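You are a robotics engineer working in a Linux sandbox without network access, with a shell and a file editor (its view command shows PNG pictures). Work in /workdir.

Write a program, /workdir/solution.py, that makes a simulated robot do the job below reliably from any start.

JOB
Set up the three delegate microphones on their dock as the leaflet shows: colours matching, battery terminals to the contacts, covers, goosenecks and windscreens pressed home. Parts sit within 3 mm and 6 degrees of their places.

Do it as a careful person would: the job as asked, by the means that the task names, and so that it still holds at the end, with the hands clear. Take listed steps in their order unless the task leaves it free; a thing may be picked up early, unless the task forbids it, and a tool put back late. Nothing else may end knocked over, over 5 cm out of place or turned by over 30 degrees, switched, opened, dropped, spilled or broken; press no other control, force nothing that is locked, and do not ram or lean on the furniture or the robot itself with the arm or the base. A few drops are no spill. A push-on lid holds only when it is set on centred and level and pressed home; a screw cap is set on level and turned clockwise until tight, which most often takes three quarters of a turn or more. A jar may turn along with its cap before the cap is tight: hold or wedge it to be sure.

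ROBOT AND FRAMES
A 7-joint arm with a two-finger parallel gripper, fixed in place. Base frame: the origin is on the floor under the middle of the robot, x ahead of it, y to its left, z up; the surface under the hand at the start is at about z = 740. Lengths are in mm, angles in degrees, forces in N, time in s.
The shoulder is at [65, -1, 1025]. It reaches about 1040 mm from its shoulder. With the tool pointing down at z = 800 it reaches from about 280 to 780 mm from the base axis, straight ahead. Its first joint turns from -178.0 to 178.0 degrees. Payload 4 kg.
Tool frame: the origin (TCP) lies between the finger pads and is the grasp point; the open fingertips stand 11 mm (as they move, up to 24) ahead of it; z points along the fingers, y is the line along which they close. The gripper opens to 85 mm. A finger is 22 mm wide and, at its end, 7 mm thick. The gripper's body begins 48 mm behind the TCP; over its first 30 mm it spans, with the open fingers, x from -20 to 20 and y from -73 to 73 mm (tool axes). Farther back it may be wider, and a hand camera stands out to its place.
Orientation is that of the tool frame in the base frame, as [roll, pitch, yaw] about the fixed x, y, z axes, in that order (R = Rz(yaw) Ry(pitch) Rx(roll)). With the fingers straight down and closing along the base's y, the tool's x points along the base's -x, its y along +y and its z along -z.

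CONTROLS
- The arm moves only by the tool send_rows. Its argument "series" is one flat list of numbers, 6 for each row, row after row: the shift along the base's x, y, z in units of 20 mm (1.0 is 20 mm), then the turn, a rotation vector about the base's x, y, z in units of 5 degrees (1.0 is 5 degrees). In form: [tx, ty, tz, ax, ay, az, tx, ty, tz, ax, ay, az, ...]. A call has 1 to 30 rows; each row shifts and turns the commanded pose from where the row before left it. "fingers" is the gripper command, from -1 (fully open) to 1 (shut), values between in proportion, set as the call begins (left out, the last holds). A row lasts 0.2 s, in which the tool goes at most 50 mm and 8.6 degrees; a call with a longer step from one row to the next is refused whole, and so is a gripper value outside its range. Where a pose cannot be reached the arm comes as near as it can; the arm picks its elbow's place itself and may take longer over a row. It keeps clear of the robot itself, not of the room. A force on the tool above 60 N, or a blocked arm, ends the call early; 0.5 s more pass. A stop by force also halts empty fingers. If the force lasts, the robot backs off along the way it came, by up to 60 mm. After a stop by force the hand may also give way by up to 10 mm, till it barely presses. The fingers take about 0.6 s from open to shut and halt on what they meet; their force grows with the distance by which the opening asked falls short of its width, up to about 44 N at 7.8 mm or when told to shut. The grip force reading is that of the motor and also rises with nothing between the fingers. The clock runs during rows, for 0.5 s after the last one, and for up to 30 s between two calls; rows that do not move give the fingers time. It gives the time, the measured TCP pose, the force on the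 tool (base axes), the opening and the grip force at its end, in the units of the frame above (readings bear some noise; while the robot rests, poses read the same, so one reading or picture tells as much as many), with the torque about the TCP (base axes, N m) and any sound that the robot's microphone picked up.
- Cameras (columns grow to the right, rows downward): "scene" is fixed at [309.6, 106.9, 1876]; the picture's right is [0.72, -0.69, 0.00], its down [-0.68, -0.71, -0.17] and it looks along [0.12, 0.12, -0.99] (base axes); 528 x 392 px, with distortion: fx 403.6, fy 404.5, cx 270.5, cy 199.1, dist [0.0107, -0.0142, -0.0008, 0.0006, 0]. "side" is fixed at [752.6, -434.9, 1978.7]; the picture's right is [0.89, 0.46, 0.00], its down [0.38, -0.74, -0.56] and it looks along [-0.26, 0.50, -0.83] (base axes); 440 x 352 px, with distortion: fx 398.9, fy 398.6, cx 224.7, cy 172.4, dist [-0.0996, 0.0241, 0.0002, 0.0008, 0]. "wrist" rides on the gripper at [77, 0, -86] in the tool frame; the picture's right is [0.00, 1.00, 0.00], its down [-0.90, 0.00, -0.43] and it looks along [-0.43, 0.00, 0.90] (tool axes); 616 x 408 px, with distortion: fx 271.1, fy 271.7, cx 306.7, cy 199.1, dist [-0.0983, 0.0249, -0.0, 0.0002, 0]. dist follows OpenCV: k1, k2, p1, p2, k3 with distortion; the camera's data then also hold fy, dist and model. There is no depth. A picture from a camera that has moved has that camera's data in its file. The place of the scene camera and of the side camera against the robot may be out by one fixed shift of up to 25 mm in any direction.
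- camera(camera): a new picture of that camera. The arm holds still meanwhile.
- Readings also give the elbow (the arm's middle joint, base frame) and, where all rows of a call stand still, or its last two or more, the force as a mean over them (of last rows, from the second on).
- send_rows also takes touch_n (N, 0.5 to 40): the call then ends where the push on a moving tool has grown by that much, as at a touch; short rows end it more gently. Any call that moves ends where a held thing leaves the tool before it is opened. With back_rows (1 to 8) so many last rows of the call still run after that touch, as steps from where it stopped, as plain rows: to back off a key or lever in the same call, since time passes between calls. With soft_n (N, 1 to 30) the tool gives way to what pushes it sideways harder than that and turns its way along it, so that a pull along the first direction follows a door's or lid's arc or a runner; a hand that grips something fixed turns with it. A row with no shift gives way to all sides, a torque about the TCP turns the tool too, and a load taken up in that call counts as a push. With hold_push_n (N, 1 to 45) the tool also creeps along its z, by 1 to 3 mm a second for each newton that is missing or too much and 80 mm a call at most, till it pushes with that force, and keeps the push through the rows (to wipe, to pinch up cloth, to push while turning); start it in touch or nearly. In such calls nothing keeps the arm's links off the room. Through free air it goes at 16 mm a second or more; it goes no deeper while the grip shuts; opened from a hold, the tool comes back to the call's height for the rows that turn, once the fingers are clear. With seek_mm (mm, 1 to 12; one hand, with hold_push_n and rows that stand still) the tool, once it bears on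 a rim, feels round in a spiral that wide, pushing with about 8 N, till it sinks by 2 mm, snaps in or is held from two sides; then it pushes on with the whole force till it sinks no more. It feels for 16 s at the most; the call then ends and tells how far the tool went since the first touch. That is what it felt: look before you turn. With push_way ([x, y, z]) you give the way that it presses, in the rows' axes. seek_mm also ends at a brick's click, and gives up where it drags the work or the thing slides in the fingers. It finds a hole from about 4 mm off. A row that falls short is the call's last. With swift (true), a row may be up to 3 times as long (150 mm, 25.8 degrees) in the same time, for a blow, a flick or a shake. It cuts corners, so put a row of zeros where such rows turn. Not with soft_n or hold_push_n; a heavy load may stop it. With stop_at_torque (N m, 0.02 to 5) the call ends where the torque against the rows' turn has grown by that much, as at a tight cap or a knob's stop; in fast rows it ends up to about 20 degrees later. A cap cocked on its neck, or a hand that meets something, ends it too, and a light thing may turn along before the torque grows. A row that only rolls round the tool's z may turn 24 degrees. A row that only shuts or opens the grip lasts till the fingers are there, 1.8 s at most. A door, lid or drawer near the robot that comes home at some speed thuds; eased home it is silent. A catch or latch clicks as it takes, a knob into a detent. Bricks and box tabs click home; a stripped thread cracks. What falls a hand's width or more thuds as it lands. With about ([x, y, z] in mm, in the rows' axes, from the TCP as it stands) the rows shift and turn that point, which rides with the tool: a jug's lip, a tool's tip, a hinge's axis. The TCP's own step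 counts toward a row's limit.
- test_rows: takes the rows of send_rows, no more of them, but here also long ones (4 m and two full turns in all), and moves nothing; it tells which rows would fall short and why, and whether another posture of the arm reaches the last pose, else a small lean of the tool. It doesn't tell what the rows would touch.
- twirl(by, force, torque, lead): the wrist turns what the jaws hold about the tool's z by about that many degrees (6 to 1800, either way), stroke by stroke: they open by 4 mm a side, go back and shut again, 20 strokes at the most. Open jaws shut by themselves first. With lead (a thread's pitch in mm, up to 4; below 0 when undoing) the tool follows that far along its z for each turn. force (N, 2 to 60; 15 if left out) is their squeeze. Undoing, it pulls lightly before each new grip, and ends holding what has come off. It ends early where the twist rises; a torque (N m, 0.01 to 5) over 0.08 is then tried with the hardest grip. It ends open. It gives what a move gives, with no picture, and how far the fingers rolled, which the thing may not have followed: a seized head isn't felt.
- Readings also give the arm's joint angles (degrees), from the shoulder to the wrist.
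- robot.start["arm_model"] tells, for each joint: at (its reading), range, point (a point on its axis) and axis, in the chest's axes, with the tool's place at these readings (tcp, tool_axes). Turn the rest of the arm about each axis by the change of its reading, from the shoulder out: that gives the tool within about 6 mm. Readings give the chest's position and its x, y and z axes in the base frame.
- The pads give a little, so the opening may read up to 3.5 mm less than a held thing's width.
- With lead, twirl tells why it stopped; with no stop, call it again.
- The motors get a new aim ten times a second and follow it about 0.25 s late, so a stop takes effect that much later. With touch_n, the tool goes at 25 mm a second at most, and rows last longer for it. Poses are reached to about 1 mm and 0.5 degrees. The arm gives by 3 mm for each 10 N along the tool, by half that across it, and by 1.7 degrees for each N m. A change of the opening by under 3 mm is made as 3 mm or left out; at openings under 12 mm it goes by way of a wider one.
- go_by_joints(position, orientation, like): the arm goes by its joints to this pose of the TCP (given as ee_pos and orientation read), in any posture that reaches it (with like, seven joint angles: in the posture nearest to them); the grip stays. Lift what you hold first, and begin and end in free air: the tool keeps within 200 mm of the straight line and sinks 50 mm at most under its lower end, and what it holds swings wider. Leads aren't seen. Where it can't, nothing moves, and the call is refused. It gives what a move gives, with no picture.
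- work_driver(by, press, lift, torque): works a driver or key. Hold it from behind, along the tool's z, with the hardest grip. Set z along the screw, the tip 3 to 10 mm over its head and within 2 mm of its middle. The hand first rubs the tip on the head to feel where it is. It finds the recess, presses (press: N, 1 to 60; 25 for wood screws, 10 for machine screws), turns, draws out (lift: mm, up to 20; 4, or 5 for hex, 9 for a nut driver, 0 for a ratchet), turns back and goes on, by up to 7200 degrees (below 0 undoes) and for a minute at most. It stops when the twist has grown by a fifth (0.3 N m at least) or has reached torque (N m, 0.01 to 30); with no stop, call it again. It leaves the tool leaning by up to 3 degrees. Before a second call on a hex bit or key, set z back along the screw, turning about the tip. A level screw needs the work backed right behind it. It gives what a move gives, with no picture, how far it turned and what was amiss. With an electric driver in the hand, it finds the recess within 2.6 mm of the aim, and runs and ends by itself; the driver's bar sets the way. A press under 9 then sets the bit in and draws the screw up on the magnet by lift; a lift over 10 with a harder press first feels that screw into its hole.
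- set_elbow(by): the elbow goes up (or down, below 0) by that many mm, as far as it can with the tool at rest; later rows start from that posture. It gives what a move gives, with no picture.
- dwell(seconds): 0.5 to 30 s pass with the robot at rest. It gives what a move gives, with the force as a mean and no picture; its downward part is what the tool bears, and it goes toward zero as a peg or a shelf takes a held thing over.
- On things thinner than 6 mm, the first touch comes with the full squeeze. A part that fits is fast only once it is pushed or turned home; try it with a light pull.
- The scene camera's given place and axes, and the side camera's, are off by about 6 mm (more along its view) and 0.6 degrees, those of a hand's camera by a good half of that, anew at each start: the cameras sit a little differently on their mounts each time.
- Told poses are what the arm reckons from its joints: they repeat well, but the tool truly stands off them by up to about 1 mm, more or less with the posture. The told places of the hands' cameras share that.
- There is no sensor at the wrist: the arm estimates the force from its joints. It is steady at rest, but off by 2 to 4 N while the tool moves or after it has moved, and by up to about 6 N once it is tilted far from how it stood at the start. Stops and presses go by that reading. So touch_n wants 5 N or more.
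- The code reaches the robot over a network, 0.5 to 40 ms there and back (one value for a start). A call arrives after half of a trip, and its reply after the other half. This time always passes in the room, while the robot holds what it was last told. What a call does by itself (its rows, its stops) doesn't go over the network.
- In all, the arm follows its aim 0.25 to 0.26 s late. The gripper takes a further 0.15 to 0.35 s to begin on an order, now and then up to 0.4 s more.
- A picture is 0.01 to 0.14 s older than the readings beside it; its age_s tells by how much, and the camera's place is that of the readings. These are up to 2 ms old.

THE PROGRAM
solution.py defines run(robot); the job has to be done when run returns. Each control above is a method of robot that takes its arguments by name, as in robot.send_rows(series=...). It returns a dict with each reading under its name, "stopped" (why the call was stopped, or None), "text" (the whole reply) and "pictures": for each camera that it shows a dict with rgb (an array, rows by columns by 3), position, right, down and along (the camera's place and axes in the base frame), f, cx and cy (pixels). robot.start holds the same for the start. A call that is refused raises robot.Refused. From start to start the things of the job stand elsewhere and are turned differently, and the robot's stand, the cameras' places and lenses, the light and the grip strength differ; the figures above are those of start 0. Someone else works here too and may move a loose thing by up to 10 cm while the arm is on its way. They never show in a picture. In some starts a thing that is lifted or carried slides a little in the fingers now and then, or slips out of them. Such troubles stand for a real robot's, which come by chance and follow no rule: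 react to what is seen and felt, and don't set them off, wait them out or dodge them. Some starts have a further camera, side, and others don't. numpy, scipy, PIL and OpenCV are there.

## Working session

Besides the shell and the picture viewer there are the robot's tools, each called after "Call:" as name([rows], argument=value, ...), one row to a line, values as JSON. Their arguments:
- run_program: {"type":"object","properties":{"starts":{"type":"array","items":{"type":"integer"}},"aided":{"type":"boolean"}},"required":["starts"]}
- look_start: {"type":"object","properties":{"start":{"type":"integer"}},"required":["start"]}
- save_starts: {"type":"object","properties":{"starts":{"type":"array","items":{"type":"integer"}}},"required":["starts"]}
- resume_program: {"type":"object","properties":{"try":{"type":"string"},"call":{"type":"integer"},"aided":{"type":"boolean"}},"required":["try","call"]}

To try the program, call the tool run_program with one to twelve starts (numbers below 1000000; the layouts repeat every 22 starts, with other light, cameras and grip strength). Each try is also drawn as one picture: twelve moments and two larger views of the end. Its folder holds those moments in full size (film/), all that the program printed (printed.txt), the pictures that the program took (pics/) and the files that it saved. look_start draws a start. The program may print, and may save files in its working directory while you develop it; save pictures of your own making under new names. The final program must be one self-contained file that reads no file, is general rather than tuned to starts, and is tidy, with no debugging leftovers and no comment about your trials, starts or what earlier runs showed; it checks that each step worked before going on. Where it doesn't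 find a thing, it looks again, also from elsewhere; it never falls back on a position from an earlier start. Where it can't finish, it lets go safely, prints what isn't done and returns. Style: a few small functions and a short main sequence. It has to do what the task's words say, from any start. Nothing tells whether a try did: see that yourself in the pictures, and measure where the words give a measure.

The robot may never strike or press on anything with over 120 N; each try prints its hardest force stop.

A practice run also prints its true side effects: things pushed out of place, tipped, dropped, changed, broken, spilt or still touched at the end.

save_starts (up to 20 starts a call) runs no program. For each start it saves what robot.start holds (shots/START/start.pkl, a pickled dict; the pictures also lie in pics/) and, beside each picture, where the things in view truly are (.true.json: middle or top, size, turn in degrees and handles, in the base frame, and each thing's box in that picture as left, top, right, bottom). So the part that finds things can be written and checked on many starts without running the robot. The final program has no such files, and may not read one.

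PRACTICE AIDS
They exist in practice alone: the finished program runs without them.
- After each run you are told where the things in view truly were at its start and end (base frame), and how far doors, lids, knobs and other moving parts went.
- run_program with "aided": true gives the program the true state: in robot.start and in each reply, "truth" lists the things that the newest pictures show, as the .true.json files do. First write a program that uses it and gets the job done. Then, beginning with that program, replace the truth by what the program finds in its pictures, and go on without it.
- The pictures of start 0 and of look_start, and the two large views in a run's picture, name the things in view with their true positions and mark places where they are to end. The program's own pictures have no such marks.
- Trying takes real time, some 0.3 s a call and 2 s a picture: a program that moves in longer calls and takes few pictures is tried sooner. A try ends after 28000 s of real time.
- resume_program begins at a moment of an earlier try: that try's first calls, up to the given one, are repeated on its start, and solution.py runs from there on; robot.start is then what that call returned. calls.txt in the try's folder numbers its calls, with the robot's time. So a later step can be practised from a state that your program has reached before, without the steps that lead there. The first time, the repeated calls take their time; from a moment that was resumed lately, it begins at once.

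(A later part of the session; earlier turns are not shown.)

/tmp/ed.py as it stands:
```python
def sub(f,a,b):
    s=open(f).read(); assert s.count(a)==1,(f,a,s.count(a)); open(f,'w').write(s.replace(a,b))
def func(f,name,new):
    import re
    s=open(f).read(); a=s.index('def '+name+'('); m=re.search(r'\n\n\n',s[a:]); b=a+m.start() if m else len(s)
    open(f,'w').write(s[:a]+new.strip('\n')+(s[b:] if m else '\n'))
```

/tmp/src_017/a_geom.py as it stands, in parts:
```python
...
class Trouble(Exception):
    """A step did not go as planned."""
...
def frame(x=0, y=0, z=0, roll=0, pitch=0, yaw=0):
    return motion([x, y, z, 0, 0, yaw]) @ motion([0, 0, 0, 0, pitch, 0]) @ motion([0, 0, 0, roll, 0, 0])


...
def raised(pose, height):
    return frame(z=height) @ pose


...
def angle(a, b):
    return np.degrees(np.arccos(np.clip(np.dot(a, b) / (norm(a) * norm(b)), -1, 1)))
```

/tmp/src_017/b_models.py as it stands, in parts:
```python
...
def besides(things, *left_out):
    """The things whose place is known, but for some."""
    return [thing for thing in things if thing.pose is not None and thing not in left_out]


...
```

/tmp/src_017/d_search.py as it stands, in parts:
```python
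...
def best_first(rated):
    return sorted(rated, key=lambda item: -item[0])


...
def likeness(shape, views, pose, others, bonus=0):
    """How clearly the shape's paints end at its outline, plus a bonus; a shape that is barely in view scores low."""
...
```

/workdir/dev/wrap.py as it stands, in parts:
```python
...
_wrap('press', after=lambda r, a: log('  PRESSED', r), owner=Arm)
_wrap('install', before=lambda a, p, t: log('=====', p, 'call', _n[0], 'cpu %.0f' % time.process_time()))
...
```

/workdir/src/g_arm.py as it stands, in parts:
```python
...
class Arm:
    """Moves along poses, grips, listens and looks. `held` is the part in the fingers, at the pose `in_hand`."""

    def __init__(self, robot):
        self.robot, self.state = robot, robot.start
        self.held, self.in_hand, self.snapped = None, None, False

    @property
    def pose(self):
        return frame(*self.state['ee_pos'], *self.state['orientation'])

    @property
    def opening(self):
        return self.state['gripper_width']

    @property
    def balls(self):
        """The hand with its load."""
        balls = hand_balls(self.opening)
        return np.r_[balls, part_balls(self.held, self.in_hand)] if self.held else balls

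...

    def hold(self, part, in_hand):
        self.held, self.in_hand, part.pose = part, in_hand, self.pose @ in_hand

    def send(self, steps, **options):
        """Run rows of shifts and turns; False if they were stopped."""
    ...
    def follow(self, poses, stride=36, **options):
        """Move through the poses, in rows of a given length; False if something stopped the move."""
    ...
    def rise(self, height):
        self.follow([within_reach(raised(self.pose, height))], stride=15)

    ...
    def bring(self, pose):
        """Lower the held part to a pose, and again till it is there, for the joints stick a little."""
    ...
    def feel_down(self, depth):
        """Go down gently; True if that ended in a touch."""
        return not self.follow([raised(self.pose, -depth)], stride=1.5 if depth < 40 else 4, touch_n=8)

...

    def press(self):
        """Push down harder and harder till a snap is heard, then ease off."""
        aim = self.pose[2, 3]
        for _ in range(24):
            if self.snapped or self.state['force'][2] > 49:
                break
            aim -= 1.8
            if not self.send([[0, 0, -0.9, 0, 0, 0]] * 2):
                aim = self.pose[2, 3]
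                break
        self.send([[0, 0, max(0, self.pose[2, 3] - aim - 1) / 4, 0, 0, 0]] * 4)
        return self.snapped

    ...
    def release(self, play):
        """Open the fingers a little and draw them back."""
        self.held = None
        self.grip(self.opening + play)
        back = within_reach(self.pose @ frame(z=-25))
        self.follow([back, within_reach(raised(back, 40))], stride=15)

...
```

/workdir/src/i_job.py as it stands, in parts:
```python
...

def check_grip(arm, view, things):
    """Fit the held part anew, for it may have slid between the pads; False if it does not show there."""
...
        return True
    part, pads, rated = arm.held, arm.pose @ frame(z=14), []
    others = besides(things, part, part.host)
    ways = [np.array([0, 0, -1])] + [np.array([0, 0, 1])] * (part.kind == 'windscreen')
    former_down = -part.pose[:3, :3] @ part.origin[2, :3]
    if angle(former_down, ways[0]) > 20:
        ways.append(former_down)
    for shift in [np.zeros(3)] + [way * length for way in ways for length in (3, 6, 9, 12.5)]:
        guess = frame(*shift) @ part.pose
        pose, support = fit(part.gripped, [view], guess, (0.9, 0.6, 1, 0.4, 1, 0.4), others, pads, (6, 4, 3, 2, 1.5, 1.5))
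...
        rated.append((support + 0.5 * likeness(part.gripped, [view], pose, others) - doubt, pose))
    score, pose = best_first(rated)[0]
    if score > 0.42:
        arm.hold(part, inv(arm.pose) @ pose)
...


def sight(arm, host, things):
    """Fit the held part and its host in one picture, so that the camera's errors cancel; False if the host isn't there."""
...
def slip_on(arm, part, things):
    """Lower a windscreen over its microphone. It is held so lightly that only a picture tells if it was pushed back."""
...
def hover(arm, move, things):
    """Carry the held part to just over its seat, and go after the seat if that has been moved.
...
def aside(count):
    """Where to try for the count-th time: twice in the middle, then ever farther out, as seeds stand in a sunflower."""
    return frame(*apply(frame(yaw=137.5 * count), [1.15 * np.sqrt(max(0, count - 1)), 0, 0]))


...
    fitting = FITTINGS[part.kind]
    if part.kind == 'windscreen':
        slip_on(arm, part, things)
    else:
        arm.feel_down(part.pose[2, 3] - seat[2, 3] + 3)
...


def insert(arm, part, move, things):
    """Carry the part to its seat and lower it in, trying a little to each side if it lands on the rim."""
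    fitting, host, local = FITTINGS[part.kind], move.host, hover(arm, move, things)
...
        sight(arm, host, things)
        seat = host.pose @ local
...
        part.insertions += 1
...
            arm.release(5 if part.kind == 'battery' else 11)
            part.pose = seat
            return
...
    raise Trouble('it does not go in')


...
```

Call:
resume_program(try="017_start57", call=425)

```text
start 57: the program ran to its end; ended at 839 s after 29 calls; force stops 0; side effects: mic red name is still touched; picture: runs/020_start57/film.png
truly, at the start (base frame, mm): charging dock middle [641.0, 277.0, 751.0], turned -44.0 degrees; delegate unit middle [454.0, 403.0, 758.0], turned -40.0 degrees; block battery middle [576.0, 53.0, 749.0], turned -35.0 degrees; name plate middle [837.0, -85.0, 778.0], turned -52.0 degrees; delegate unit middle [208.0, 411.0, 758.0], turned -27.0 degrees; block battery middle [444.0, 92.0, 749.0], turned -96.0 degrees; name plate middle [754.0, 22.0, 778.0], turned -52.0 degrees; delegate unit middle [472.0, 566.0, 758.0], turned -44.0 degrees; block battery middle [336.0, 266.0, 749.0], turned -123.0 degrees; name plate middle [796.0, -32.0, 778.0], turned -52.0 degrees; battery cover middle [134.0, 510.0, 747.0], turned 138.0 degrees; gooseneck middle [845.0, 7.0, 837.0], turned 38.0 degrees; foam windscreen middle [638.0, -93.0, 753.0], turned -161.0 degrees; battery cover middle [308.0, 372.0, 747.0], turned -136.0 degrees; gooseneck middle [887.0, -47.0, 837.0], turned 38.0 degrees; foam windscreen middle [661.0, 41.0, 753.0], turned 136.0 degrees
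truly, at the end (base frame, mm): charging dock middle [642.0, 277.0, 751.0], turned -44.0 degrees; delegate unit middle [576.0, 346.0, 772.0], turned -44.0 degrees; block battery middle [578.0, 347.0, 776.0], turned -45.0 degrees; name plate middle [533.0, 303.0, 798.0], turned -44.0 degrees; delegate unit middle [646.0, 280.0, 772.0], turned -44.0 degrees; block battery middle [647.0, 280.0, 776.0], turned -44.0 degrees; name plate middle [754.0, 22.0, 778.0], turned -52.0 degrees; delegate unit middle [713.0, 215.0, 772.0], turned -44.0 degrees; block battery middle [716.0, 217.0, 776.0], turned -44.0 degrees; name plate middle [796.0, -32.0, 778.0], turned -52.0 degrees; battery cover middle [577.0, 347.0, 793.0], turned 136.0 degrees; gooseneck middle [612.0, 383.0, 857.0], turned 66.0 degrees; foam windscreen middle [612.0, 383.0, 934.0], turned 157.0 degrees; battery cover middle [647.0, 281.0, 793.0], turned 136.0 degrees; gooseneck middle [682.0, 317.0, 857.0], turned 85.0 degrees; foam windscreen middle [682.0, 317.0, 934.0], turned -87.0 degrees
746.4 [532.9, 308.2, 835.4] [180.0, -19.6, -44.2] [0.0, 0.4, 3.3]
  seek 750.8 [532.7, 304.3, 821.5] [0.3, 1.0, 2.0] stopped in row 2: it sank and bears again, or is held from two sides; the commanded pose is now the measured one None
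t: 750.8
ee_pos: [532.7, 304.3, 821.5]
orientation: [-180.0, -19.8, -44.4]
force: [0.3, 1.0, 2.0]
mean force: [0.01, -0.42, 8.8]
torque: [0.03, 0.08, 0.01]
gripper_width: 2.7
finger_force: 28.9
joint angles: [57.0, 48.1, 24.3, 83.6, 2.4, 49.1, -86.5]
elbow: [235.8, 261.0, 1304.0]
joints allow a turn about the tool's z of: [130.0, -300.0]
the tool went since the first touch: [-0.5, -3.9, -13.9]
chest position: [-0.1, -0.0, 1024.8]
chest axes: [[1.0, 0.0, 0.0], [0.0, 1.0, 0.0], [0.0, 0.0, 1.0]]
stopped in row 2: it sank and bears again, or is held from two sides; the commanded pose is now the measured one
3 0 755.2 [535.0, 302.3, 835.3] [2.7, 0.4, 1.3]
  seek 760.3 [532.9, 303.7, 821.3] [0.5, -0.9, 3.1] stopped in row 2: it sank and bears again, or is held from two sides; the commanded pose is now the measured one None
   -> 0.6 -0.3 -0.2
-4 0 764.7 [529.1, 307.5, 835.4] [0.3, -1.4, 2.7]
  seek 771.0 [531.9, 304.4, 821.4] [2.4, -0.1, 3.4] stopped in row 2: it sank and bears again, or is held from two sides; the commanded pose is now the measured one None
   -> -0.6 -0.5 -0.1
0 2 775.3 [534.1, 305.6, 835.4] [0.7, 0.9, 4.0]
  seek 779.9 [532.4, 304.0, 821.1] [0.8, -0.8, 2.7] stopped in row 2: it sank and bears again, or is held from two sides; the commanded pose is now the measured one None
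   -> -0.0 -0.4 -0.4
0 -2 785.0 [531.4, 303.1, 823.4] [1.8, -0.4, 1.9]
  seek 802.1 [535.1, 306.1, 821.1] [-9.0, -3.7, 10.8] None None
   -> 0.5 3.0 -0.4
3 2 806.8 [539.0, 305.1, 835.0] [1.1, -0.9, 1.7]
  seek 814.3 [535.6, 304.6, 820.9] [2.1, 0.1, 2.8] stopped in row 2: it sank and bears again, or is held from two sides; the commanded pose is now the measured one None
   -> 1.9 2.2 -0.6
-5 -2 818.7 [528.1, 306.8, 835.1] [0.6, -0.1, 1.9]
  seek 826.6 [530.2, 303.7, 820.9] [2.1, -1.1, 2.2] stopped in row 2: it sank and bears again, or is held from two sides; the commanded pose is now the measured one None
   -> -1.4 -2.2 -0.6
6 0 831.0 [536.7, 300.9, 834.8] [1.1, -0.1, 3.6]
  seek 839.0 [530.3, 304.3, 821.0] [1.4, -0.1, 3.2] stopped in row 2: it sank and bears again, or is held from two sides; the commanded pose is now the measured one None
   -> -1.7 -1.7 -0.5
```

```bash
cd /workdir; cat > /tmp/e.py <<'E'
exec(open('/tmp/ed.py').read())
sub('src/g_arm.py','''    def press(self):''','''    def seek(self):
        """Feel round on a rim for the opening; gives how far the hand sank."""
        height = self.pose[2, 3]
        self.send([np.zeros(6)] * 2, hold_push_n=9, seek_mm=5, push_way=[0, 0, -1])
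        return height - self.pose[2, 3]

    def press(self):''')
sub('src/g_arm.py','''    def hold(self, part, in_hand):''','''    @property
    def edge_on(self):
        """Whether the load is a flat part held by its faces, which the camera hardly sees."""
        return self.held is not None and self.opening < 5

    def hold(self, part, in_hand):''')
func('src/i_job.py','check_grip','''def check_grip(arm, view, things):
    """Fit the held part anew, for it may have slid between the pads; False if it does not show there."""
    if arm.edge_on:
        return True
    part, pads, rated = arm.held, arm.pose @ frame(z=14), []
    others = besides(things, part, part.host)
    ways = [np.array([0, 0, -1])] + [np.array([0, 0, 1])] * (part.kind == 'windscreen')
    former_down = -part.pose[:3, :3] @ part.origin[2, :3]
    if angle(former_down, ways[0]) > 20:
        ways.append(former_down)
    for shift in [np.zeros(3)] + [way * length for way in ways for length in (3, 6, 9, 12.5)]:
        guess = frame(*shift) @ part.pose
        pose, support = fit(part.gripped, [view], guess, (0.9, 0.6, 1, 0.4, 1, 0.4), others, pads, (6, 4, 3, 2, 1.5, 1.5))
        doubt = 0.05 * abs((inv(pads) @ pose @ inv(guess) @ pads)[0, 3]) + 0.07 * shift.any()
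        rated.append((support + 0.5 * likeness(part.gripped, [view], pose, others) - doubt, pose))
    score, pose = best_first(rated)[0]
    if score > 0.42:
        arm.hold(part, inv(arm.pose) @ pose)
    return score > (0.42 if part.kind == 'windscreen' else 0.28)
''')
func('src/i_job.py','insert','''def lower(arm, part, seat, things):
    """Lower the held part into a seat; False if it stays on the rim or goes astray."""
    fitting = FITTINGS[part.kind]
    if part.kind == 'windscreen':
        slip_on(arm, part, things)
    else:
        arm.feel_down(part.pose[2, 3] - seat[2, 3] + 3)
    if part.kind == 'plate' and part.pose[2, 3] - seat[2, 3] > fitting.entered and arm.seek() > 6:
        return part.pose[2, 3] - seat[2, 3] > -4
    return part.pose[2, 3] - seat[2, 3] < fitting.entered


def insert(arm, part, move, things):
    """Carry the part to its seat and lower it in, trying a little to each side if it lands on the rim."""
    fitting, host, local = FITTINGS[part.kind], move.host, hover(arm, move, things)
    height = fitting.sink + (15 if arm.edge_on else 3)  # with room for a slide that can't be seen
    for count in {'windscreen': [part.insertions % 6], 'plate': (0, 3, 4)}.get(part.kind, range(10)):
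        arm.follow([raised(host.pose @ local, height + 3) @ inv(arm.in_hand)], stride=8)
        sight(arm, host, things)
        seat = host.pose @ local
        arm.bring(raised(seat @ aside(count), height))
        part.insertions += 1
        if lower(arm, part, seat, things) and (not fitting.snaps or part.kind == 'windscreen' or arm.press()):
            arm.release(5 if part.kind == 'battery' else 11)
            part.pose = seat
            return
        arm.rise(seat[2, 3] + height + 2 - part.pose[2, 3])
    raise Trouble('it does not go in')
''')
E
python /tmp/e.py; sed -i "s/^_wrap('press', /_wrap('seek', after=lambda r, a: log('  SEEK %.1f' % r), owner=Arm)\n_wrap('press', /" dev/wrap.py; sed -i "s/^_wrap('check_grip', lambda a, \*x: _last.update(pose=a.held.pose), lambda r, a, \*x: log(/_wrap('check_grip', lambda a, *x: _last.update(pose=a.held.pose), lambda r, a, *x: a.edge_on or log(/" dev/wrap.py; grep -n "check_grip\|'seek'" dev/wrap.py | cut -c1-150; grep -n "'plate'" src/*.py
```

```text
44:_wrap('check_grip', lambda a, *x: _last.update(pose=a.held.pose), lambda r, a, *x: a.edge_on or log('  GRIP', a.held, r, 'score %.2f sup %.2f' % (_
57:_wrap('seek', after=lambda r, a: log('  SEEK %.1f' % r), owner=Arm)
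src/b_models.py:145:              'windscreen': windscreen_pieces, 'plate': plate_pieces}
src/d_search.py:181:RACK_PITCH, RACK_SEATS = 68, {'gooseneck': frame(y=28, z=14.3), 'plate': frame(y=-35, z=16)}
src/d_search.py:207:        seated = best_order(pose, 'gooseneck') + best_order(pose, 'plate')
src/f_grasp.py:30:    'plate': Fitting('unit', frame(0, -60.2, 22.2), 13.5, 10, False, [0, 180], [(90, 0), (-90, 0)], [
src/f_grasp.py:45:    spins = [0] if part.kind == 'plate' and part.origin is None else fitting.spins
src/f_grasp.py:216:        if part.kind == 'plate' and home.cost > 6 and abs(pose[2, 2]) < 0.9:  # the rack serves to stand it up
src/h_survey.py:7:PERCHES = dict.fromkeys(('cover', 'plate'), [(0, y, 42) for y in (-55, -20, 15, 50)]) | {'windscreen': [(0, 0, 175)]}
src/i_job.py:123:    if part.kind == 'plate' and part.pose[2, 3] - seat[2, 3] > fitting.entered and arm.seek() > 6:
src/i_job.py:132:    for count in {'windscreen': [part.insertions % 6], 'plate': (0, 3, 4)}.get(part.kind, range(10)):
```

```bash
cd /workdir && cat mk.sh && wc -l src/* && cat src/g_arm* src/h_survey*
```

```text
#!/bin/bash
# mk.sh: final build; mk.sh dev [extra files]: with logging
cd /workdir; if [ "$1" = dev ]; then shift; cat src/*.py dev/wrap.py "$@" > solution.py; else cat src/*.py > solution.py; fi; python -c "import ast;ast.parse(open('solution.py').read())"; wc -l solution.py
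   71 src/a_geom.py
  174 src/b_models.py
  176 src/c_vision.py
  213 src/d_search.py
  121 src/e_plan.py
  261 src/f_grasp.py
  136 src/g_arm.py
  169 src/h_survey.py
  242 src/i_job.py
 1563 total


# ---------------------------------------------------------------- the arm

class Arm:
    """Moves along poses, grips, listens and looks. `held` is the part in the fingers, at the pose `in_hand`."""

    def __init__(self, robot):
        self.robot, self.state = robot, robot.start
        self.held, self.in_hand, self.snapped = None, None, False

    @property
    def pose(self):
        return frame(*self.state['ee_pos'], *self.state['orientation'])

    @property
    def opening(self):
        return self.state['gripper_width']

    @property
    def balls(self):
        """The hand with its load."""
        balls = hand_balls(self.opening)
        return np.r_[balls, part_balls(self.held, self.in_hand)] if self.held else balls

    @property
    def edge_on(self):
        """Whether the load is a flat part held by its faces, which the camera hardly sees."""
        return self.held is not None and self.opening < 5

    def hold(self, part, in_hand):
        self.held, self.in_hand, part.pose = part, in_hand, self.pose @ in_hand

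    def send(self, steps, **options):
        """Run rows of shifts and turns; False if they were stopped."""
        series = np.array(steps) / [20, 20, 20, 5, 5, 5]
        self.state = self.robot.send_rows(series=series.ravel().tolist(), **options)
        self.snapped |= 'snap' in str(self.state.get('heard'))
        if self.held:
            self.hold(self.held, self.in_hand)
            if self.opening < 1:
                self.held = None
            if not self.held or 'left the tool' in str(self.state['stopped']):
                raise Trouble('it slipped in the fingers')
        return not self.state['stopped']

    def follow(self, poses, stride=36, **options):
        """Move through the poses, in rows of a given length; False if something stopped the move."""
        steps = []
        for start, end in zip([self.pose] + poses, poses):
            step = step_between(start, end)
            count = int(max(norm(step[:3]) / stride, norm(step[3:]) / 7.5)) + 1
            steps += [step / count] * count
        return all(self.send(steps[first:first + 30], **options) for first in range(0, len(steps), 30))

    def rise(self, height):
        self.follow([within_reach(raised(self.pose, height))], stride=15)

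    def mind_posture(self):
        """Keep the elbow up; if the shoulder faces away from the hand, turn it round high over the table."""
        if abs(self.state['joint angles'][2]) > 35:
            self.state = self.robot.set_elbow(by=200)
        azimuth = float(posture(self.pose)[0])
        if abs(self.state['joint angles'][0] - azimuth) > 80:
            self.rise(max(0, 1180 - self.pose[2, 3]))
            azimuth = min(max(azimuth, -60), 60)
            place = apply(frame(*SHOULDER[:2], yaw=azimuth), [460, 0, 1180])
            self.state = self.robot.go_by_joints(position=place.tolist(), orientation=[180, 0, azimuth],
                                                 like=[azimuth, 22, 0, 60, 0, 95, 0])

    def travel(self, goal, things):
        """Go to a pose by a way that keeps the hand and its load clear of the things."""
        for _ in range(3):
            way = route(self.pose, goal, -self.state['joint angles'][6], self.balls, besides(things, self.held))
            if not self.follow(way) or norm(self.state['force']) > (22 if norm(step_between(self.pose, goal)) < 3 else 11):
                raise Trouble('the hand met something on its way')
            self.mind_posture()
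            if norm(step_between(self.pose, goal)) < 3:
                return
        raise OutOfReach('a place is out of reach')

    def bring(self, pose):
        """Lower the held part to a pose, and again till it is there, for the joints stick a little."""
        tool = pose @ inv(self.in_hand)
        for _ in range(5):
            miss = step_between(self.held.pose, pose)
            if norm(miss[:2]) < 0.35 and abs(miss[2]) < 1.5 and norm(miss[3:]) < 0.7:
                return
            if norm(miss[3:]) < 0.7:
                tool = frame(*miss[:3]) @ self.pose
            self.follow([raised(tool, 6), raised(tool, 6), tool], stride=8)

    def feel_down(self, depth):
        """Go down gently; True if that ended in a touch."""
        return not self.follow([raised(self.pose, -depth)], stride=1.5 if depth < 40 else 4, touch_n=8)

    def seek(self):
        """Feel round on a rim for the opening; gives how far the hand sank."""
        height = self.pose[2, 3]
        self.send([np.zeros(6)] * 2, hold_push_n=9, seek_mm=5, push_way=[0, 0, -1])
        return height - self.pose[2, 3]

    def press(self):
        """Push down harder and harder till a snap is heard, then ease off."""
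        aim = self.pose[2, 3]
        for _ in range(24):
            if self.snapped or self.state['force'][2] > 49:
                break
            aim -= 1.8
            if not self.send([[0, 0, -0.9, 0, 0, 0]] * 2):
                aim = self.pose[2, 3]
                break
        self.send([[0, 0, max(0, self.pose[2, 3] - aim - 1) / 4, 0, 0, 0]] * 4)
        return self.snapped

    def grip(self, opening):
        self.send([np.zeros(6)], fingers=float(np.clip(1 - 2 * opening / 85, -1, 1)))

    def grip_lightly(self, opening):
        """Close on foam; the fingers stop a little off at times, and then they try again."""
        for _ in range(4):
            self.grip(opening)
            if abs(self.opening - opening) < 0.7:
                return
            self.grip(opening + 8)
        self.grip(opening)

    def release(self, play):
        """Open the fingers a little and draw them back."""
        self.held = None
        self.grip(self.opening + play)
        back = within_reach(self.pose @ frame(z=-25))
        self.follow([back, within_reach(raised(back, 40))], stride=15)

    def look(self):
        return View(self.robot.camera(camera='wrist')['pictures']['wrist'], self.pose, self.opening)


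# ---------------------------------------------------------------- looking about

FAIR_LIKENESS = {'leaflet': 0.15, 'windscreen': 0.5}
# Places on its host where a part may come to lie, and where its colour does not give it away.
PERCHES = dict.fromkeys(('cover', 'plate'), [(0, y, 42) for y in (-55, -20, 15, 50)]) | {'windscreen': [(0, 0, 175)]}


def look_from(arm, tool, things):
    """A picture from a pose, or from as near to it as the arm gets."""
    with suppress(OutOfReach):
        arm.travel(tool, things)
    view = arm.look()
    if arm.held:
        view.hand += [planes @ inv(arm.in_hand) for planes in arm.held.shape.solids]
    return view


def sweep(arm, things, azimuths, side):
    """Pictures of the table from high up, with the camera to one side of the hand."""
    if heading(arm.pose[:3, 3] - SHOULDER) > np.mean(azimuths):
        azimuths = azimuths[::-1]
    outlook = frame(460, 0, 1130, roll=180, yaw=90 * side) @ frame(pitch=15)
    return [look_from(arm, frame(*SHOULDER[:2], yaw=azimuth) @ outlook, things) for azimuth in azimuths]


def look_at(arm, point, things, distance):
    """Pictures of a point from three sides."""
    views = []
    for twist, tilt in sorted([(110, 0), (0, 20), (-110, 0)], reverse=bool(arm.state['joint angles'][6] > 0)):
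        facing = frame(*point, roll=180, yaw=heading(point - SHOULDER) + twist) @ frame(pitch=tilt)
        for away in range(distance, 600, 30):
            tool = within_reach(facing @ frame(*-(EYE + away * SIGHT)))
            if clearance([tool], arm.balls, besides(things, arm.held)) > 35:
                break
        views.append(look_from(arm, tool, things))
    return views


def spot(thing, views, things):
    """Find a thing that lies on the table in its usual way; True if it shows clearly."""
    rest = rests(thing)[0] if thing.host else resting(thing)
    others = besides(things, thing)
    rated = [(likeness(thing.shape, views, found.pose, others) * (0.6 + 0.4 * found.support), found.pose)
             for found in search(thing, views, others, rest) if found.score]
    for score, pose in best_first(rated)[:1]:
        if score > FAIR_LIKENESS.get(thing.kind, 0.25):
            thing.pose = pose
    return thing.pose is not None


def survey(arm, things):
    """Find everything, with more pictures if need be, and calibrate the camera on the dock."""
    dock, rack = things[0], things[2]
    racked = [thing for thing in things if thing.kind in RACK_SEATS]
    arm.grip(85)
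    arm.rise(max(0, 1130 - arm.pose[2, 3]))
    arm.mind_posture()
    side, views = np.sign(arm.state['joint angles'][6] or 1), []
    for azimuths in (np.linspace(-55, 85, 6), np.linspace(-90, WIDEST, 8), np.linspace(-75, 95, 7)):
        views += sweep(arm, things, azimuths, side)
        side = -side
        if dock.pose is None and spot(dock, views, things):
            close = look_at(arm, dock.centre + [0, 0, 60], things, 280)
            views += close
            if calibrate(dock, close) < 0.6:
                View.mount, dock.pose = np.eye(4), None
        if dock.pose is not None:
            for thing in things:
                if thing.pose is None and thing is rack:
                    spot_rack(rack, racked, views, besides(things))
                elif thing.pose is None and thing not in racked:
                    spot(thing, views, things)
        if len(besides(things)) == len(things):
            for thing in things:
                thing.found_at = thing.centre
            return
    raise Trouble('not found: ' + ', '.join(str(thing) for thing in things if thing.pose is None))


def settle(part, pose, views, things):
    """Take it that a part is at a pose."""
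    part.pose, part.lost = pose, False
    if part.kind == 'battery':
        part.pose = right_side_up(part, views, around(part, things))


def recognise(part, views, things):
    """Refine the pose of a part from close by; False if it isn't there any more."""
    guesses = [part.pose]
    if part.kind == 'windscreen' and abs(part.pose[2, 2]) < 0.5:
        guesses.append(frame(*part.centre, yaw=180) @ frame(*-part.centre) @ part.pose)
    found = best_first(match(part.shape, views, guess, FLAT, around(part, things), 7) for guess in guesses)[0]
    if found.support > 0.55:
        settle(part, found.pose, views, things)
    return found.support > 0.55


def convincing(found):
    return found.score > 0.45 and found.support > 0.55


def track(stand, views, things):
    """Find the dock or the rack again, for it may have been moved, and with it the parts that sit in it."""
    group = [stand] + [part for part in things
                       if (part.done if stand.kind == 'dock' else part.slot is not None and part.origin is None)]
    whole, others = copy.copy(stand), [thing for thing in besides(things, *group) if not thing.lost]
    whole.shape = Shape([(apply(inv(stand.pose) @ thing.pose, points), paint)
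                         for thing in group for points, paint in thing.pieces])
    found = [match(whole.shape, views, stand.pose, FLAT, others)] + search(whole, views, others, resting(whole))
    best = best_first(f for f in found if norm(step_between(stand.pose, f.pose)) < 160)[0]
    if best.score > 0.3:
        shift = best.pose @ inv(stand.pose)
        for thing in group:
            thing.pose = shift @ thing.pose


def candidates(part, views, things):
    """All matches of a part that may lie anywhere and anyhow, the best first."""
    others, fitting, seat = around(part, things), FITTINGS[part.kind], seats(part)[0]
    found = [flat._replace(score=1.1 * flat.score) for flat in search(part, views, others, rests(part)[0])]
    found += [match(part.shape, views, guess, FREE, others)
              for guess in (part.pose, part.origin, seat, raised(seat, fitting.sink / 2)) if guess is not None]
    for place in sightings(part, views, others):
        found += hunt(part, views, others, place, attitudes(part))
        if max(f.score for f in found) > 0.9:
            break
    if part.kind in PERCHES and not any(map(convincing, found)):
        for place in apply(part.host.pose, PERCHES[part.kind]):
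            found += hunt(part, views, others, place, attitudes(part))
    best = best_first(found)[0]
    if fitting.spins is not ROUND and 0.3 < best.score < 1:
        found += look_alikes(part, views, others, best.pose)
    return best_first(found)


def relocate(arm, part, things):
    """Look for a part where it was last, then wherever it seems to show, then all over the table."""
    leads, visited, sides = [np.r_[part.centre[:2], TABLE + 30]], [], [1, -1]
    if part.kind == 'windscreen' and norm(part.pose[:3, 3] - seats(part)[0][:3, 3]) < 50:
        leads.insert(0, part.centre)
    while len(visited) < 8 and (leads or sides):
        lead = leads.pop(0) if leads else None
        if lead is None:
            views = sweep(arm, things, np.linspace(-70, 100, 8), sides.pop())
        else:
            visited.append(lead)
            views = look_at(arm, lead, things, 230 + int(1.5 * norm(part.shape.half)))
            for stand in (things[0], things[2]):
                if norm((stand.centre - lead)[:2]) < 150:
                    track(stand, views, things)
        found = [f for f in candidates(part, views, things) if f.score > 0.25 and is_workable(f.pose[:3, 3])]
        places = [apply(f.pose, part.shape.centre) for f in found]
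        if found and convincing(found[0]) and lead is not None and norm((places[0] - lead) * [1, 1, 0.6]) < 100:
            settle(part, found[0].pose, views, things)
            check_neighbours(part, views, things)
            return True
        leads = [place for place in places if all(norm(place - old) > 60 for old in visited + leads)][:1] + leads
    return False


def check_neighbours(part, views, things):
    """Find again the loose parts near a part, for they may have been pushed."""
    for other in besides(things, part):
        if other.host and not other.done and norm(other.centre - part.centre) < 130 and not recognise(other, views, things):
            found = candidates(other, views, things)[0]
            if convincing(found):
                settle(other, found.pose, views, things)
```

```bash
cd /workdir && cat src/i_job*
```

```text
# ---------------------------------------------------------------- the job

def drag(arm, part, things):
    tool, shift = plan_drag(part, things)
    arm.grip(0)
    arm.travel(raised(tool, 30), things)
    if arm.feel_down(38):
        arm.follow([shift @ arm.pose], stride=4, touch_n=20)
        part.pose = shift @ part.pose
    arm.rise(45)


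def take(arm, part, things, sure):
    """Plan a move, check the part's place from close by and pick it up; gives the move."""
    for _ in range(4):
        move, expected = plan(part, things), part.pose
        if move is NO_MOVE:
            drag(arm, part, things)
            raise Trouble('it had to be dragged into the open')
        arm.grip(move.grasp.opening)
        arm.travel(approach(move.grasp.tool), things)
        if not recognise(part, [arm.look()], things) and not sure:
            raise Trouble('it is not where it was')
        if norm(step_between(expected, part.pose)) < 8:
            break
    else:
        raise Trouble('it does not show clearly')
    tool, pinch = part.pose @ inv(expected) @ move.grasp.tool, move.grasp.pinch
    part.origin = tool @ move.grasp.in_hand
    part.failed_grasps.append(tool)
    arm.follow([approach(tool)])
    if not arm.follow([tool], stride=5, touch_n=10) and norm(step_between(arm.pose, tool)) > 3:
        raise Trouble('the fingers met something')
    in_hand = squared(inv(arm.pose) @ part.origin, pinch)
    if part.kind == 'windscreen':
        arm.grip_lightly(pinch.width - 26 + FOAM_GRIP)
    else:
        arm.grip(0)
    if abs(arm.opening - pinch.width) > 4 or arm.opening < 1:
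        raise Trouble('the fingers did not close on it')
    part.failed_grasps.pop()
    arm.hold(part, in_hand)
    arm.rise(25)
    return move


def check_grip(arm, view, things):
    """Fit the held part anew, for it may have slid between the pads; False if it does not show there."""
    if arm.edge_on:
        return True
    part, pads, rated = arm.held, arm.pose @ frame(z=14), []
    others = besides(things, part, part.host)
    ways = [np.array([0, 0, -1])] + [np.array([0, 0, 1])] * (part.kind == 'windscreen')
    former_down = -part.pose[:3, :3] @ part.origin[2, :3]
    if angle(former_down, ways[0]) > 20:
        ways.append(former_down)
    for shift in [np.zeros(3)] + [way * length for way in ways for length in (3, 6, 9, 12.5)]:
        guess = frame(*shift) @ part.pose
        pose, support = fit(part.gripped, [view], guess, (0.9, 0.6, 1, 0.4, 1, 0.4), others, pads, (6, 4, 3, 2, 1.5, 1.5))
        doubt = 0.05 * abs((inv(pads) @ pose @ inv(guess) @ pads)[0, 3]) + 0.07 * shift.any()
        rated.append((support + 0.5 * likeness(part.gripped, [view], pose, others) - doubt, pose))
    score, pose = best_first(rated)[0]
    if score > 0.42:
        arm.hold(part, inv(arm.pose) @ pose)
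    return score > (0.42 if part.kind == 'windscreen' else 0.28)


def sight(arm, host, things):
    """Fit the held part and its host in one picture, so that the camera's errors cancel; False if the host isn't there."""
    view = arm.look()
    if not check_grip(arm, view, things):
        raise Trouble('it does not show in the fingers')
    spread, axes = (2, 2, 0.7, 0.2, 0.2, 1), None
    if host.kind == 'gooseneck':
        spread, axes = (0.7, 0.7, 0.5, 0.7, 0.7, 0.1), host.pose
    pose, support = fit(host.shape, [view], host.pose, spread, besides(things, host, host.host), axes, (5, 3, 2, 1.5, 1.5))
    if support > 0.42:
        host.pose = pose
    return support > 0.42


def slip_on(arm, part, things):
    """Lower a windscreen over its microphone. It is held so lightly that only a picture tells if it was pushed back."""
    for _ in range(2):
        expected = part.pose[2, 3] - 9.5
        with suppress(Trouble):
            arm.feel_down(9.5)
        if not check_grip(arm, arm.look(), things):
            raise Trouble('it was pushed out of the fingers')
        if part.pose[2, 3] > expected + 3:
            return


def hover(arm, move, things):
    """Carry the held part to just over its seat, and go after the seat if that has been moved.

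    Gives the seat in the frame of the host.
    """
    host, local, sink = move.host, inv(move.host.pose) @ move.target, FITTINGS[arm.held.kind].sink
    arm.travel(raised(move.target, sink + 20) @ inv(arm.in_hand), things)
    if not sight(arm, host, things):
        stand = host if host.kind == 'rack' else things[0]
        track(stand, look_at(arm, stand.centre, things, 320), things)
        arm.travel(raised(host.pose @ local, sink + 20) @ inv(arm.in_hand), things)
        sight(arm, host, things)
    return local


def aside(count):
    """Where to try for the count-th time: twice in the middle, then ever farther out, as seeds stand in a sunflower."""
    return frame(*apply(frame(yaw=137.5 * count), [1.15 * np.sqrt(max(0, count - 1)), 0, 0]))


def lower(arm, part, seat, things):
    """Lower the held part into a seat; False if it stays on the rim or goes astray."""
    fitting = FITTINGS[part.kind]
    if part.kind == 'windscreen':
        slip_on(arm, part, things)
    else:
        arm.feel_down(part.pose[2, 3] - seat[2, 3] + 3)
    if part.kind == 'plate' and part.pose[2, 3] - seat[2, 3] > fitting.entered and arm.seek() > 6:
        return part.pose[2, 3] - seat[2, 3] > -4
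    return part.pose[2, 3] - seat[2, 3] < fitting.entered


def insert(arm, part, move, things):
    """Carry the part to its seat and lower it in, trying a little to each side if it lands on the rim."""
    fitting, host, local = FITTINGS[part.kind], move.host, hover(arm, move, things)
    height = fitting.sink + (15 if arm.edge_on else 3)  # with room for a slide that can't be seen
    for count in {'windscreen': [part.insertions % 6], 'plate': (0, 3, 4)}.get(part.kind, range(10)):
        arm.follow([raised(host.pose @ local, height + 3) @ inv(arm.in_hand)], stride=8)
        sight(arm, host, things)
        seat = host.pose @ local
        arm.bring(raised(seat @ aside(count), height))
        part.insertions += 1
        if lower(arm, part, seat, things) and (not fitting.snaps or part.kind == 'windscreen' or arm.press()):
            arm.release(5 if part.kind == 'battery' else 11)
            part.pose = seat
            return
        arm.rise(seat[2, 3] + height + 2 - part.pose[2, 3])
    raise Trouble('it does not go in')


def put_down(arm, pose, things):
    part = arm.held
    arm.travel(raised(pose, 22) @ inv(arm.in_hand), things)
    arm.feel_down(21 if part.kind == 'windscreen' else 24)
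    arm.release(11)
    part.pose = pose


def free_hand(arm, things):
    """Put back what the fingers may still hold, and draw the hand clear."""
    if arm.held and arm.held.kind == 'windscreen' and not check_grip(arm, arm.look(), things):
        arm.held = None
    if arm.held:
        arm.rise(20)
        put_down(arm, arm.held.origin, things)
    else:
        arm.release(11)
    arm.grip(85)


def press_from_above(arm, part, things):
    """Press on the top of a seated part with the shut fingers; gives how far it then stands over its seat."""
    rated = touches(apply(part.pose, [0, 0, 2 * part.shape.half[2]]), besides(things, part, part.host, part.host.host))
    tool = best_first((rating - norm(step_between(arm.pose, tool)[3:]) / 200, tool) for rating, tool in rated)[0][1]
    arm.grip(0)
    arm.travel(raised(tool, 30), things)
    arm.feel_down(36)
    if FITTINGS[part.kind].snaps and arm.pose[2, 3] > tool[2, 3] - 3.5:
        arm.press()
    height = arm.pose[2, 3] - tool[2, 3]
    arm.rise(45)
    return height


def is_home(arm, part, things):
    """Make sure of a part that has entered its seat: by its snap, by its height or, for a unit, by a picture."""
    if part.kind == 'unit':
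        found = match(part.shape, [arm.look()], part.pose, (1.5,) * 6, around(part, things), 1)
        return found.support > 0.65 and norm(step_between(part.pose, found.pose)) < 3
    return arm.snapped or -3.5 < press_from_above(arm, part, things) < 2.8 or arm.snapped


def install(arm, part, things):
    """Get a part home; after any trouble, find it again and go on from where it lies."""
    tried_seat = False
    for _ in range(14):
        try:
            sure, arm.snapped = part.lost, False
            if part.lost:
                free_hand(arm, things)
                if not relocate(arm, part, things):
                    break
            seat = None if tried_seat else seat_under(part)
            tried_seat = seat is not None
            if tried_seat:
                part.pose = seat
            else:
                move = take(arm, part, things, sure)
                if move.host:
                    insert(arm, part, move, things)
                else:
                    put_down(arm, move.target, things)
                if move.host is not part.host:
                    continue
            if not is_home(arm, part, things):
                raise Trouble('it is not home')
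            part.done = True
            return
        except Trouble as trouble:
            print(f'{part}: {trouble}')
            part.lost = True
    raise Trouble(f'{part} could not be found or fitted')


def make_things():
    """The dock, the leaflet and the rack, then the parts in the order of the leaflet's steps."""
    things = {(kind, None): Thing(kind) for kind in ('dock', 'leaflet', 'rack')}
    for (kind, fitting), colour in itertools.product(FITTINGS.items(), COLOURS):
        things[kind, colour] = Thing(kind, colour, things[fitting.host, None if kind == 'unit' else colour])
    return list(things.values())


def run(robot):
    arm, things = Arm(robot), make_things()
    parts = [thing for thing in things if thing.host]
    try:
        survey(arm, things)
        for part in parts:
            install(arm, part, things)
    except (Trouble, robot.Refused) as trouble:
        print(f'Stopped: {trouble}')
        with suppress(Trouble, robot.Refused):
            free_hand(arm, things)
    with suppress(Trouble, robot.Refused):
        arm.rise(max(0, 1050 - arm.pose[2, 3]))
    missing = [str(part) for part in parts if not part.done]
    print('Not done: ' + ', '.join(missing) if missing else 'All three microphones are set up.')
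```

```bash
cd /workdir && cp -r src /tmp/src_021 && ./mk.sh dev && cat dev/wrap.py | head -80 && cat dev/ov.sh
```

```text
1631 solution.py


# ======== development logging
import pickle, time, traceback, warnings; warnings.simplefilter('ignore', UserWarning)
_log = open('log.txt', 'w'); _n = [0, 0]; _arm = []; _things = []
np.set_printoptions(suppress=True, linewidth=250, precision=2)
def six(T): return np.round(np.r_[T[:3, 3], Rotation.from_matrix(T[:3, :3]).as_euler('xyz', degrees=True)], 1).tolist()
def log(*a): print(*a, file=_log, flush=True)
def _r(v, n=1): return np.round(np.array(v, float), n).tolist()
class Spy:
    def __init__(s, robot): s.robot = robot; s.start = robot.start; s.Refused = robot.Refused
    def __getattr__(s, name):
        def call(**kw):
            st = getattr(s.robot, name)(**kw); _n[0] += 1
            if name == 'camera':
                d = dict(st['pictures'][kw['camera']]); a = _arm[0]; d['st'] = {k: v for k, v in a.state.items() if k not in ('pictures', 'truth')}
                d['mount'] = View.mount; d['things'] = [(t.kind, t.colour, t.pose, t.done) for t in _things]; d['held'] = a.held and (a.held.kind, a.held.colour); d['truth'] = st.get('truth')
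                d['rgb'] = cv2.imencode('.png', d['rgb'])[1]
                _n[1] += 1; pickle.dump(d, open(f'v{_n[1]:03d}.pkl', 'wb')); log(f'  #{_n[0]} LOOK v{_n[1]}')
            else:
                rows = np.reshape(kw.pop('series', []), (-1, 6))
                log(f'  #{_n[0]} {name[:4]} n{len(rows)} d{_r(rows.sum(0)[:3] * 20)} {kw} t{st["t"]} p{st["ee_pos"]}{st["orientation"]} F{st["force"]} w{st["gripper_width"]}/{st["finger_force"]} q{np.round(st["joint angles"]).astype(int).tolist()}', (st['stopped'] or '')[:90], st.get('heard', ''))
            return st
        return call
def _wrap(name, before=None, after=None, owner=None):
    f = getattr(owner, name) if owner else globals()[name]
    def g(*a, **k):
        if before: before(*a, **k)
        r = f(*a, **k)
        if after: after(r, *a, **k)
        return r
    setattr(owner, name, g) if owner else globals().__setitem__(name, g)
_depth = [0]
_wrap('__init__', after=lambda r, a, robot: _arm.append(a), owner=Arm)
_wrap('make_things', after=lambda r: _things.extend(r))
def _m(f): return '%.2f/%.2f %s' % (f.score, f.support, np.round(six(f.pose)).astype(int).tolist())
_wrap('search', after=lambda r, th, *a, **k: th.found_at is None and log('  SEARCH', th, [_m(f) for f in best_first(r)[:2]]))
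_wrap('candidates', after=lambda r, th, *a: log('  CAND', th, [_m(f) for f in r[:3]], 'cpu %.0f' % time.process_time()))
_wrap('relocate', lambda a, p, t: log('RELOCATE', p, six(p.pose)), lambda r, a, p, t: log('  RELOCATED', r, six(p.pose)))
_last = {}
_wrap('match', after=lambda r, *a, **k: _last.update(match=r))
_wrap('recognise', lambda p, *a: _last.update(pose=p.pose), lambda r, p, *a: log('  RECOG', p, r, '%.2f' % _last['match'].support, 'moved', _r(step_between(_last['pose'], p.pose))))
_wrap('best_first', after=lambda r, *a: _last.update(best=r))
_wrap('check_grip', lambda a, *x: _last.update(pose=a.held.pose), lambda r, a, *x: a.edge_on or log('  GRIP', a.held, r, 'score %.2f sup %.2f' % (_last['best'][0][0], _last['best'][0][0]), 'moved', _r(step_between(_last['pose'], a.held.pose))))
_wrap('sight', lambda a, h, t: _last.update(host=h.pose), lambda r, a, h, t: log('  HOST', r, 'moved', _r(step_between(_last['host'], h.pose))))
_wrap('track', lambda s, *a: _last.update(stand=s.pose), lambda r, s, *a: log('  TRACK', s, 'moved', _r(step_between(_last['stand'], s.pose))))
_wrap('plan_drag', after=lambda r, p, t: log('  DRAG', p, six(r[0]), _r(r[1][:2, 3])))
_wrap('press_from_above', after=lambda r, a, p, t: log('  HEIGHT', p, '%.1f' % r))
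_wrap('is_home', after=lambda r, a, p, t: log('  HOME', p, r, '%.2f' % _last['match'].support if p.kind == 'unit' else ''))
_wrap('put_down', before=lambda a, pose, t: log('  PUTDOWN', a.held, six(pose)))
_wrap('calibrate', after=lambda r, d, v: log('CALIB %.2f' % r, six(View.mount), six(d.pose)))
_wrap('plan', after=lambda m, p, t: log('PLAN', p, 'NONE') if m is NO_MOVE else log('PLAN', p, 'cost %.1f' % m.cost, m.host or 'STAGE', 'axis', m.grasp.pinch.axis, m.grasp.pinch.centre, 'open', m.grasp.opening, 'tool', six(m.grasp.tool), '->', six(m.target @ inv(m.grasp.in_hand))))
_wrap('bring', after=lambda r, a, pose: log('  BROUGHT miss', _r(step_between(a.held.pose, pose), 2)), owner=Arm)
def _felt(r, a, *x, **k):
    if a.held and a.held.host: log('  FELT', a.held, r, 'off seat', _r(a.held.pose[:3, 3] - seats(a.held)[0][:3, 3]))
_wrap('feel_down', after=_felt, owner=Arm)
_wrap('seek', after=lambda r, a: log('  SEEK %.1f' % r), owner=Arm)
_wrap('press', after=lambda r, a: log('  PRESSED', r), owner=Arm)
_wrap('install', before=lambda a, p, t: log('=====', p, 'call', _n[0], 'cpu %.0f' % time.process_time()))
_print = print
def print(*a, **k):
    _print(*a, **k)
    if 'file' not in k: log('!!!!', *a)
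_run = run
def run(robot):
    try: _run(Spy(robot))
    except Exception: print(traceback.format_exc()[-1500:])
    pickle.dump([(t.kind, t.colour, t.pose, t.done) for t in _things], open('end.pkl', 'wb'))
#!/bin/bash
# ov.sh RUNPREFIX : troubles per part
for f in /workdir/runs/$1*/log.txt; do echo "== $(basename $(dirname $f))"; awk '/^=====/{if(s)print s; s=""; p=$2" "$3} /^DROP/{s=(s?s:p":")" D("$4")"} /^!!!!/{if($0!~/forced drop|All three|Not done/){m=$0; sub(/^[^:]*: /,"",m); m=substr(m,1,20); s=(s?s:p":") (m==pm&&s?"+":" ["m"]"); pm=m}} /^PLAN.*STAGE/{s=(s?s:p":")" S"; pm=""} /HOST False/{s=(s?s:p":")" h"} /RELOCATED False/{s=(s?s:p":")" NOTFOUND"} END{if(s)print s}' $f | cut -c1-250; done
```

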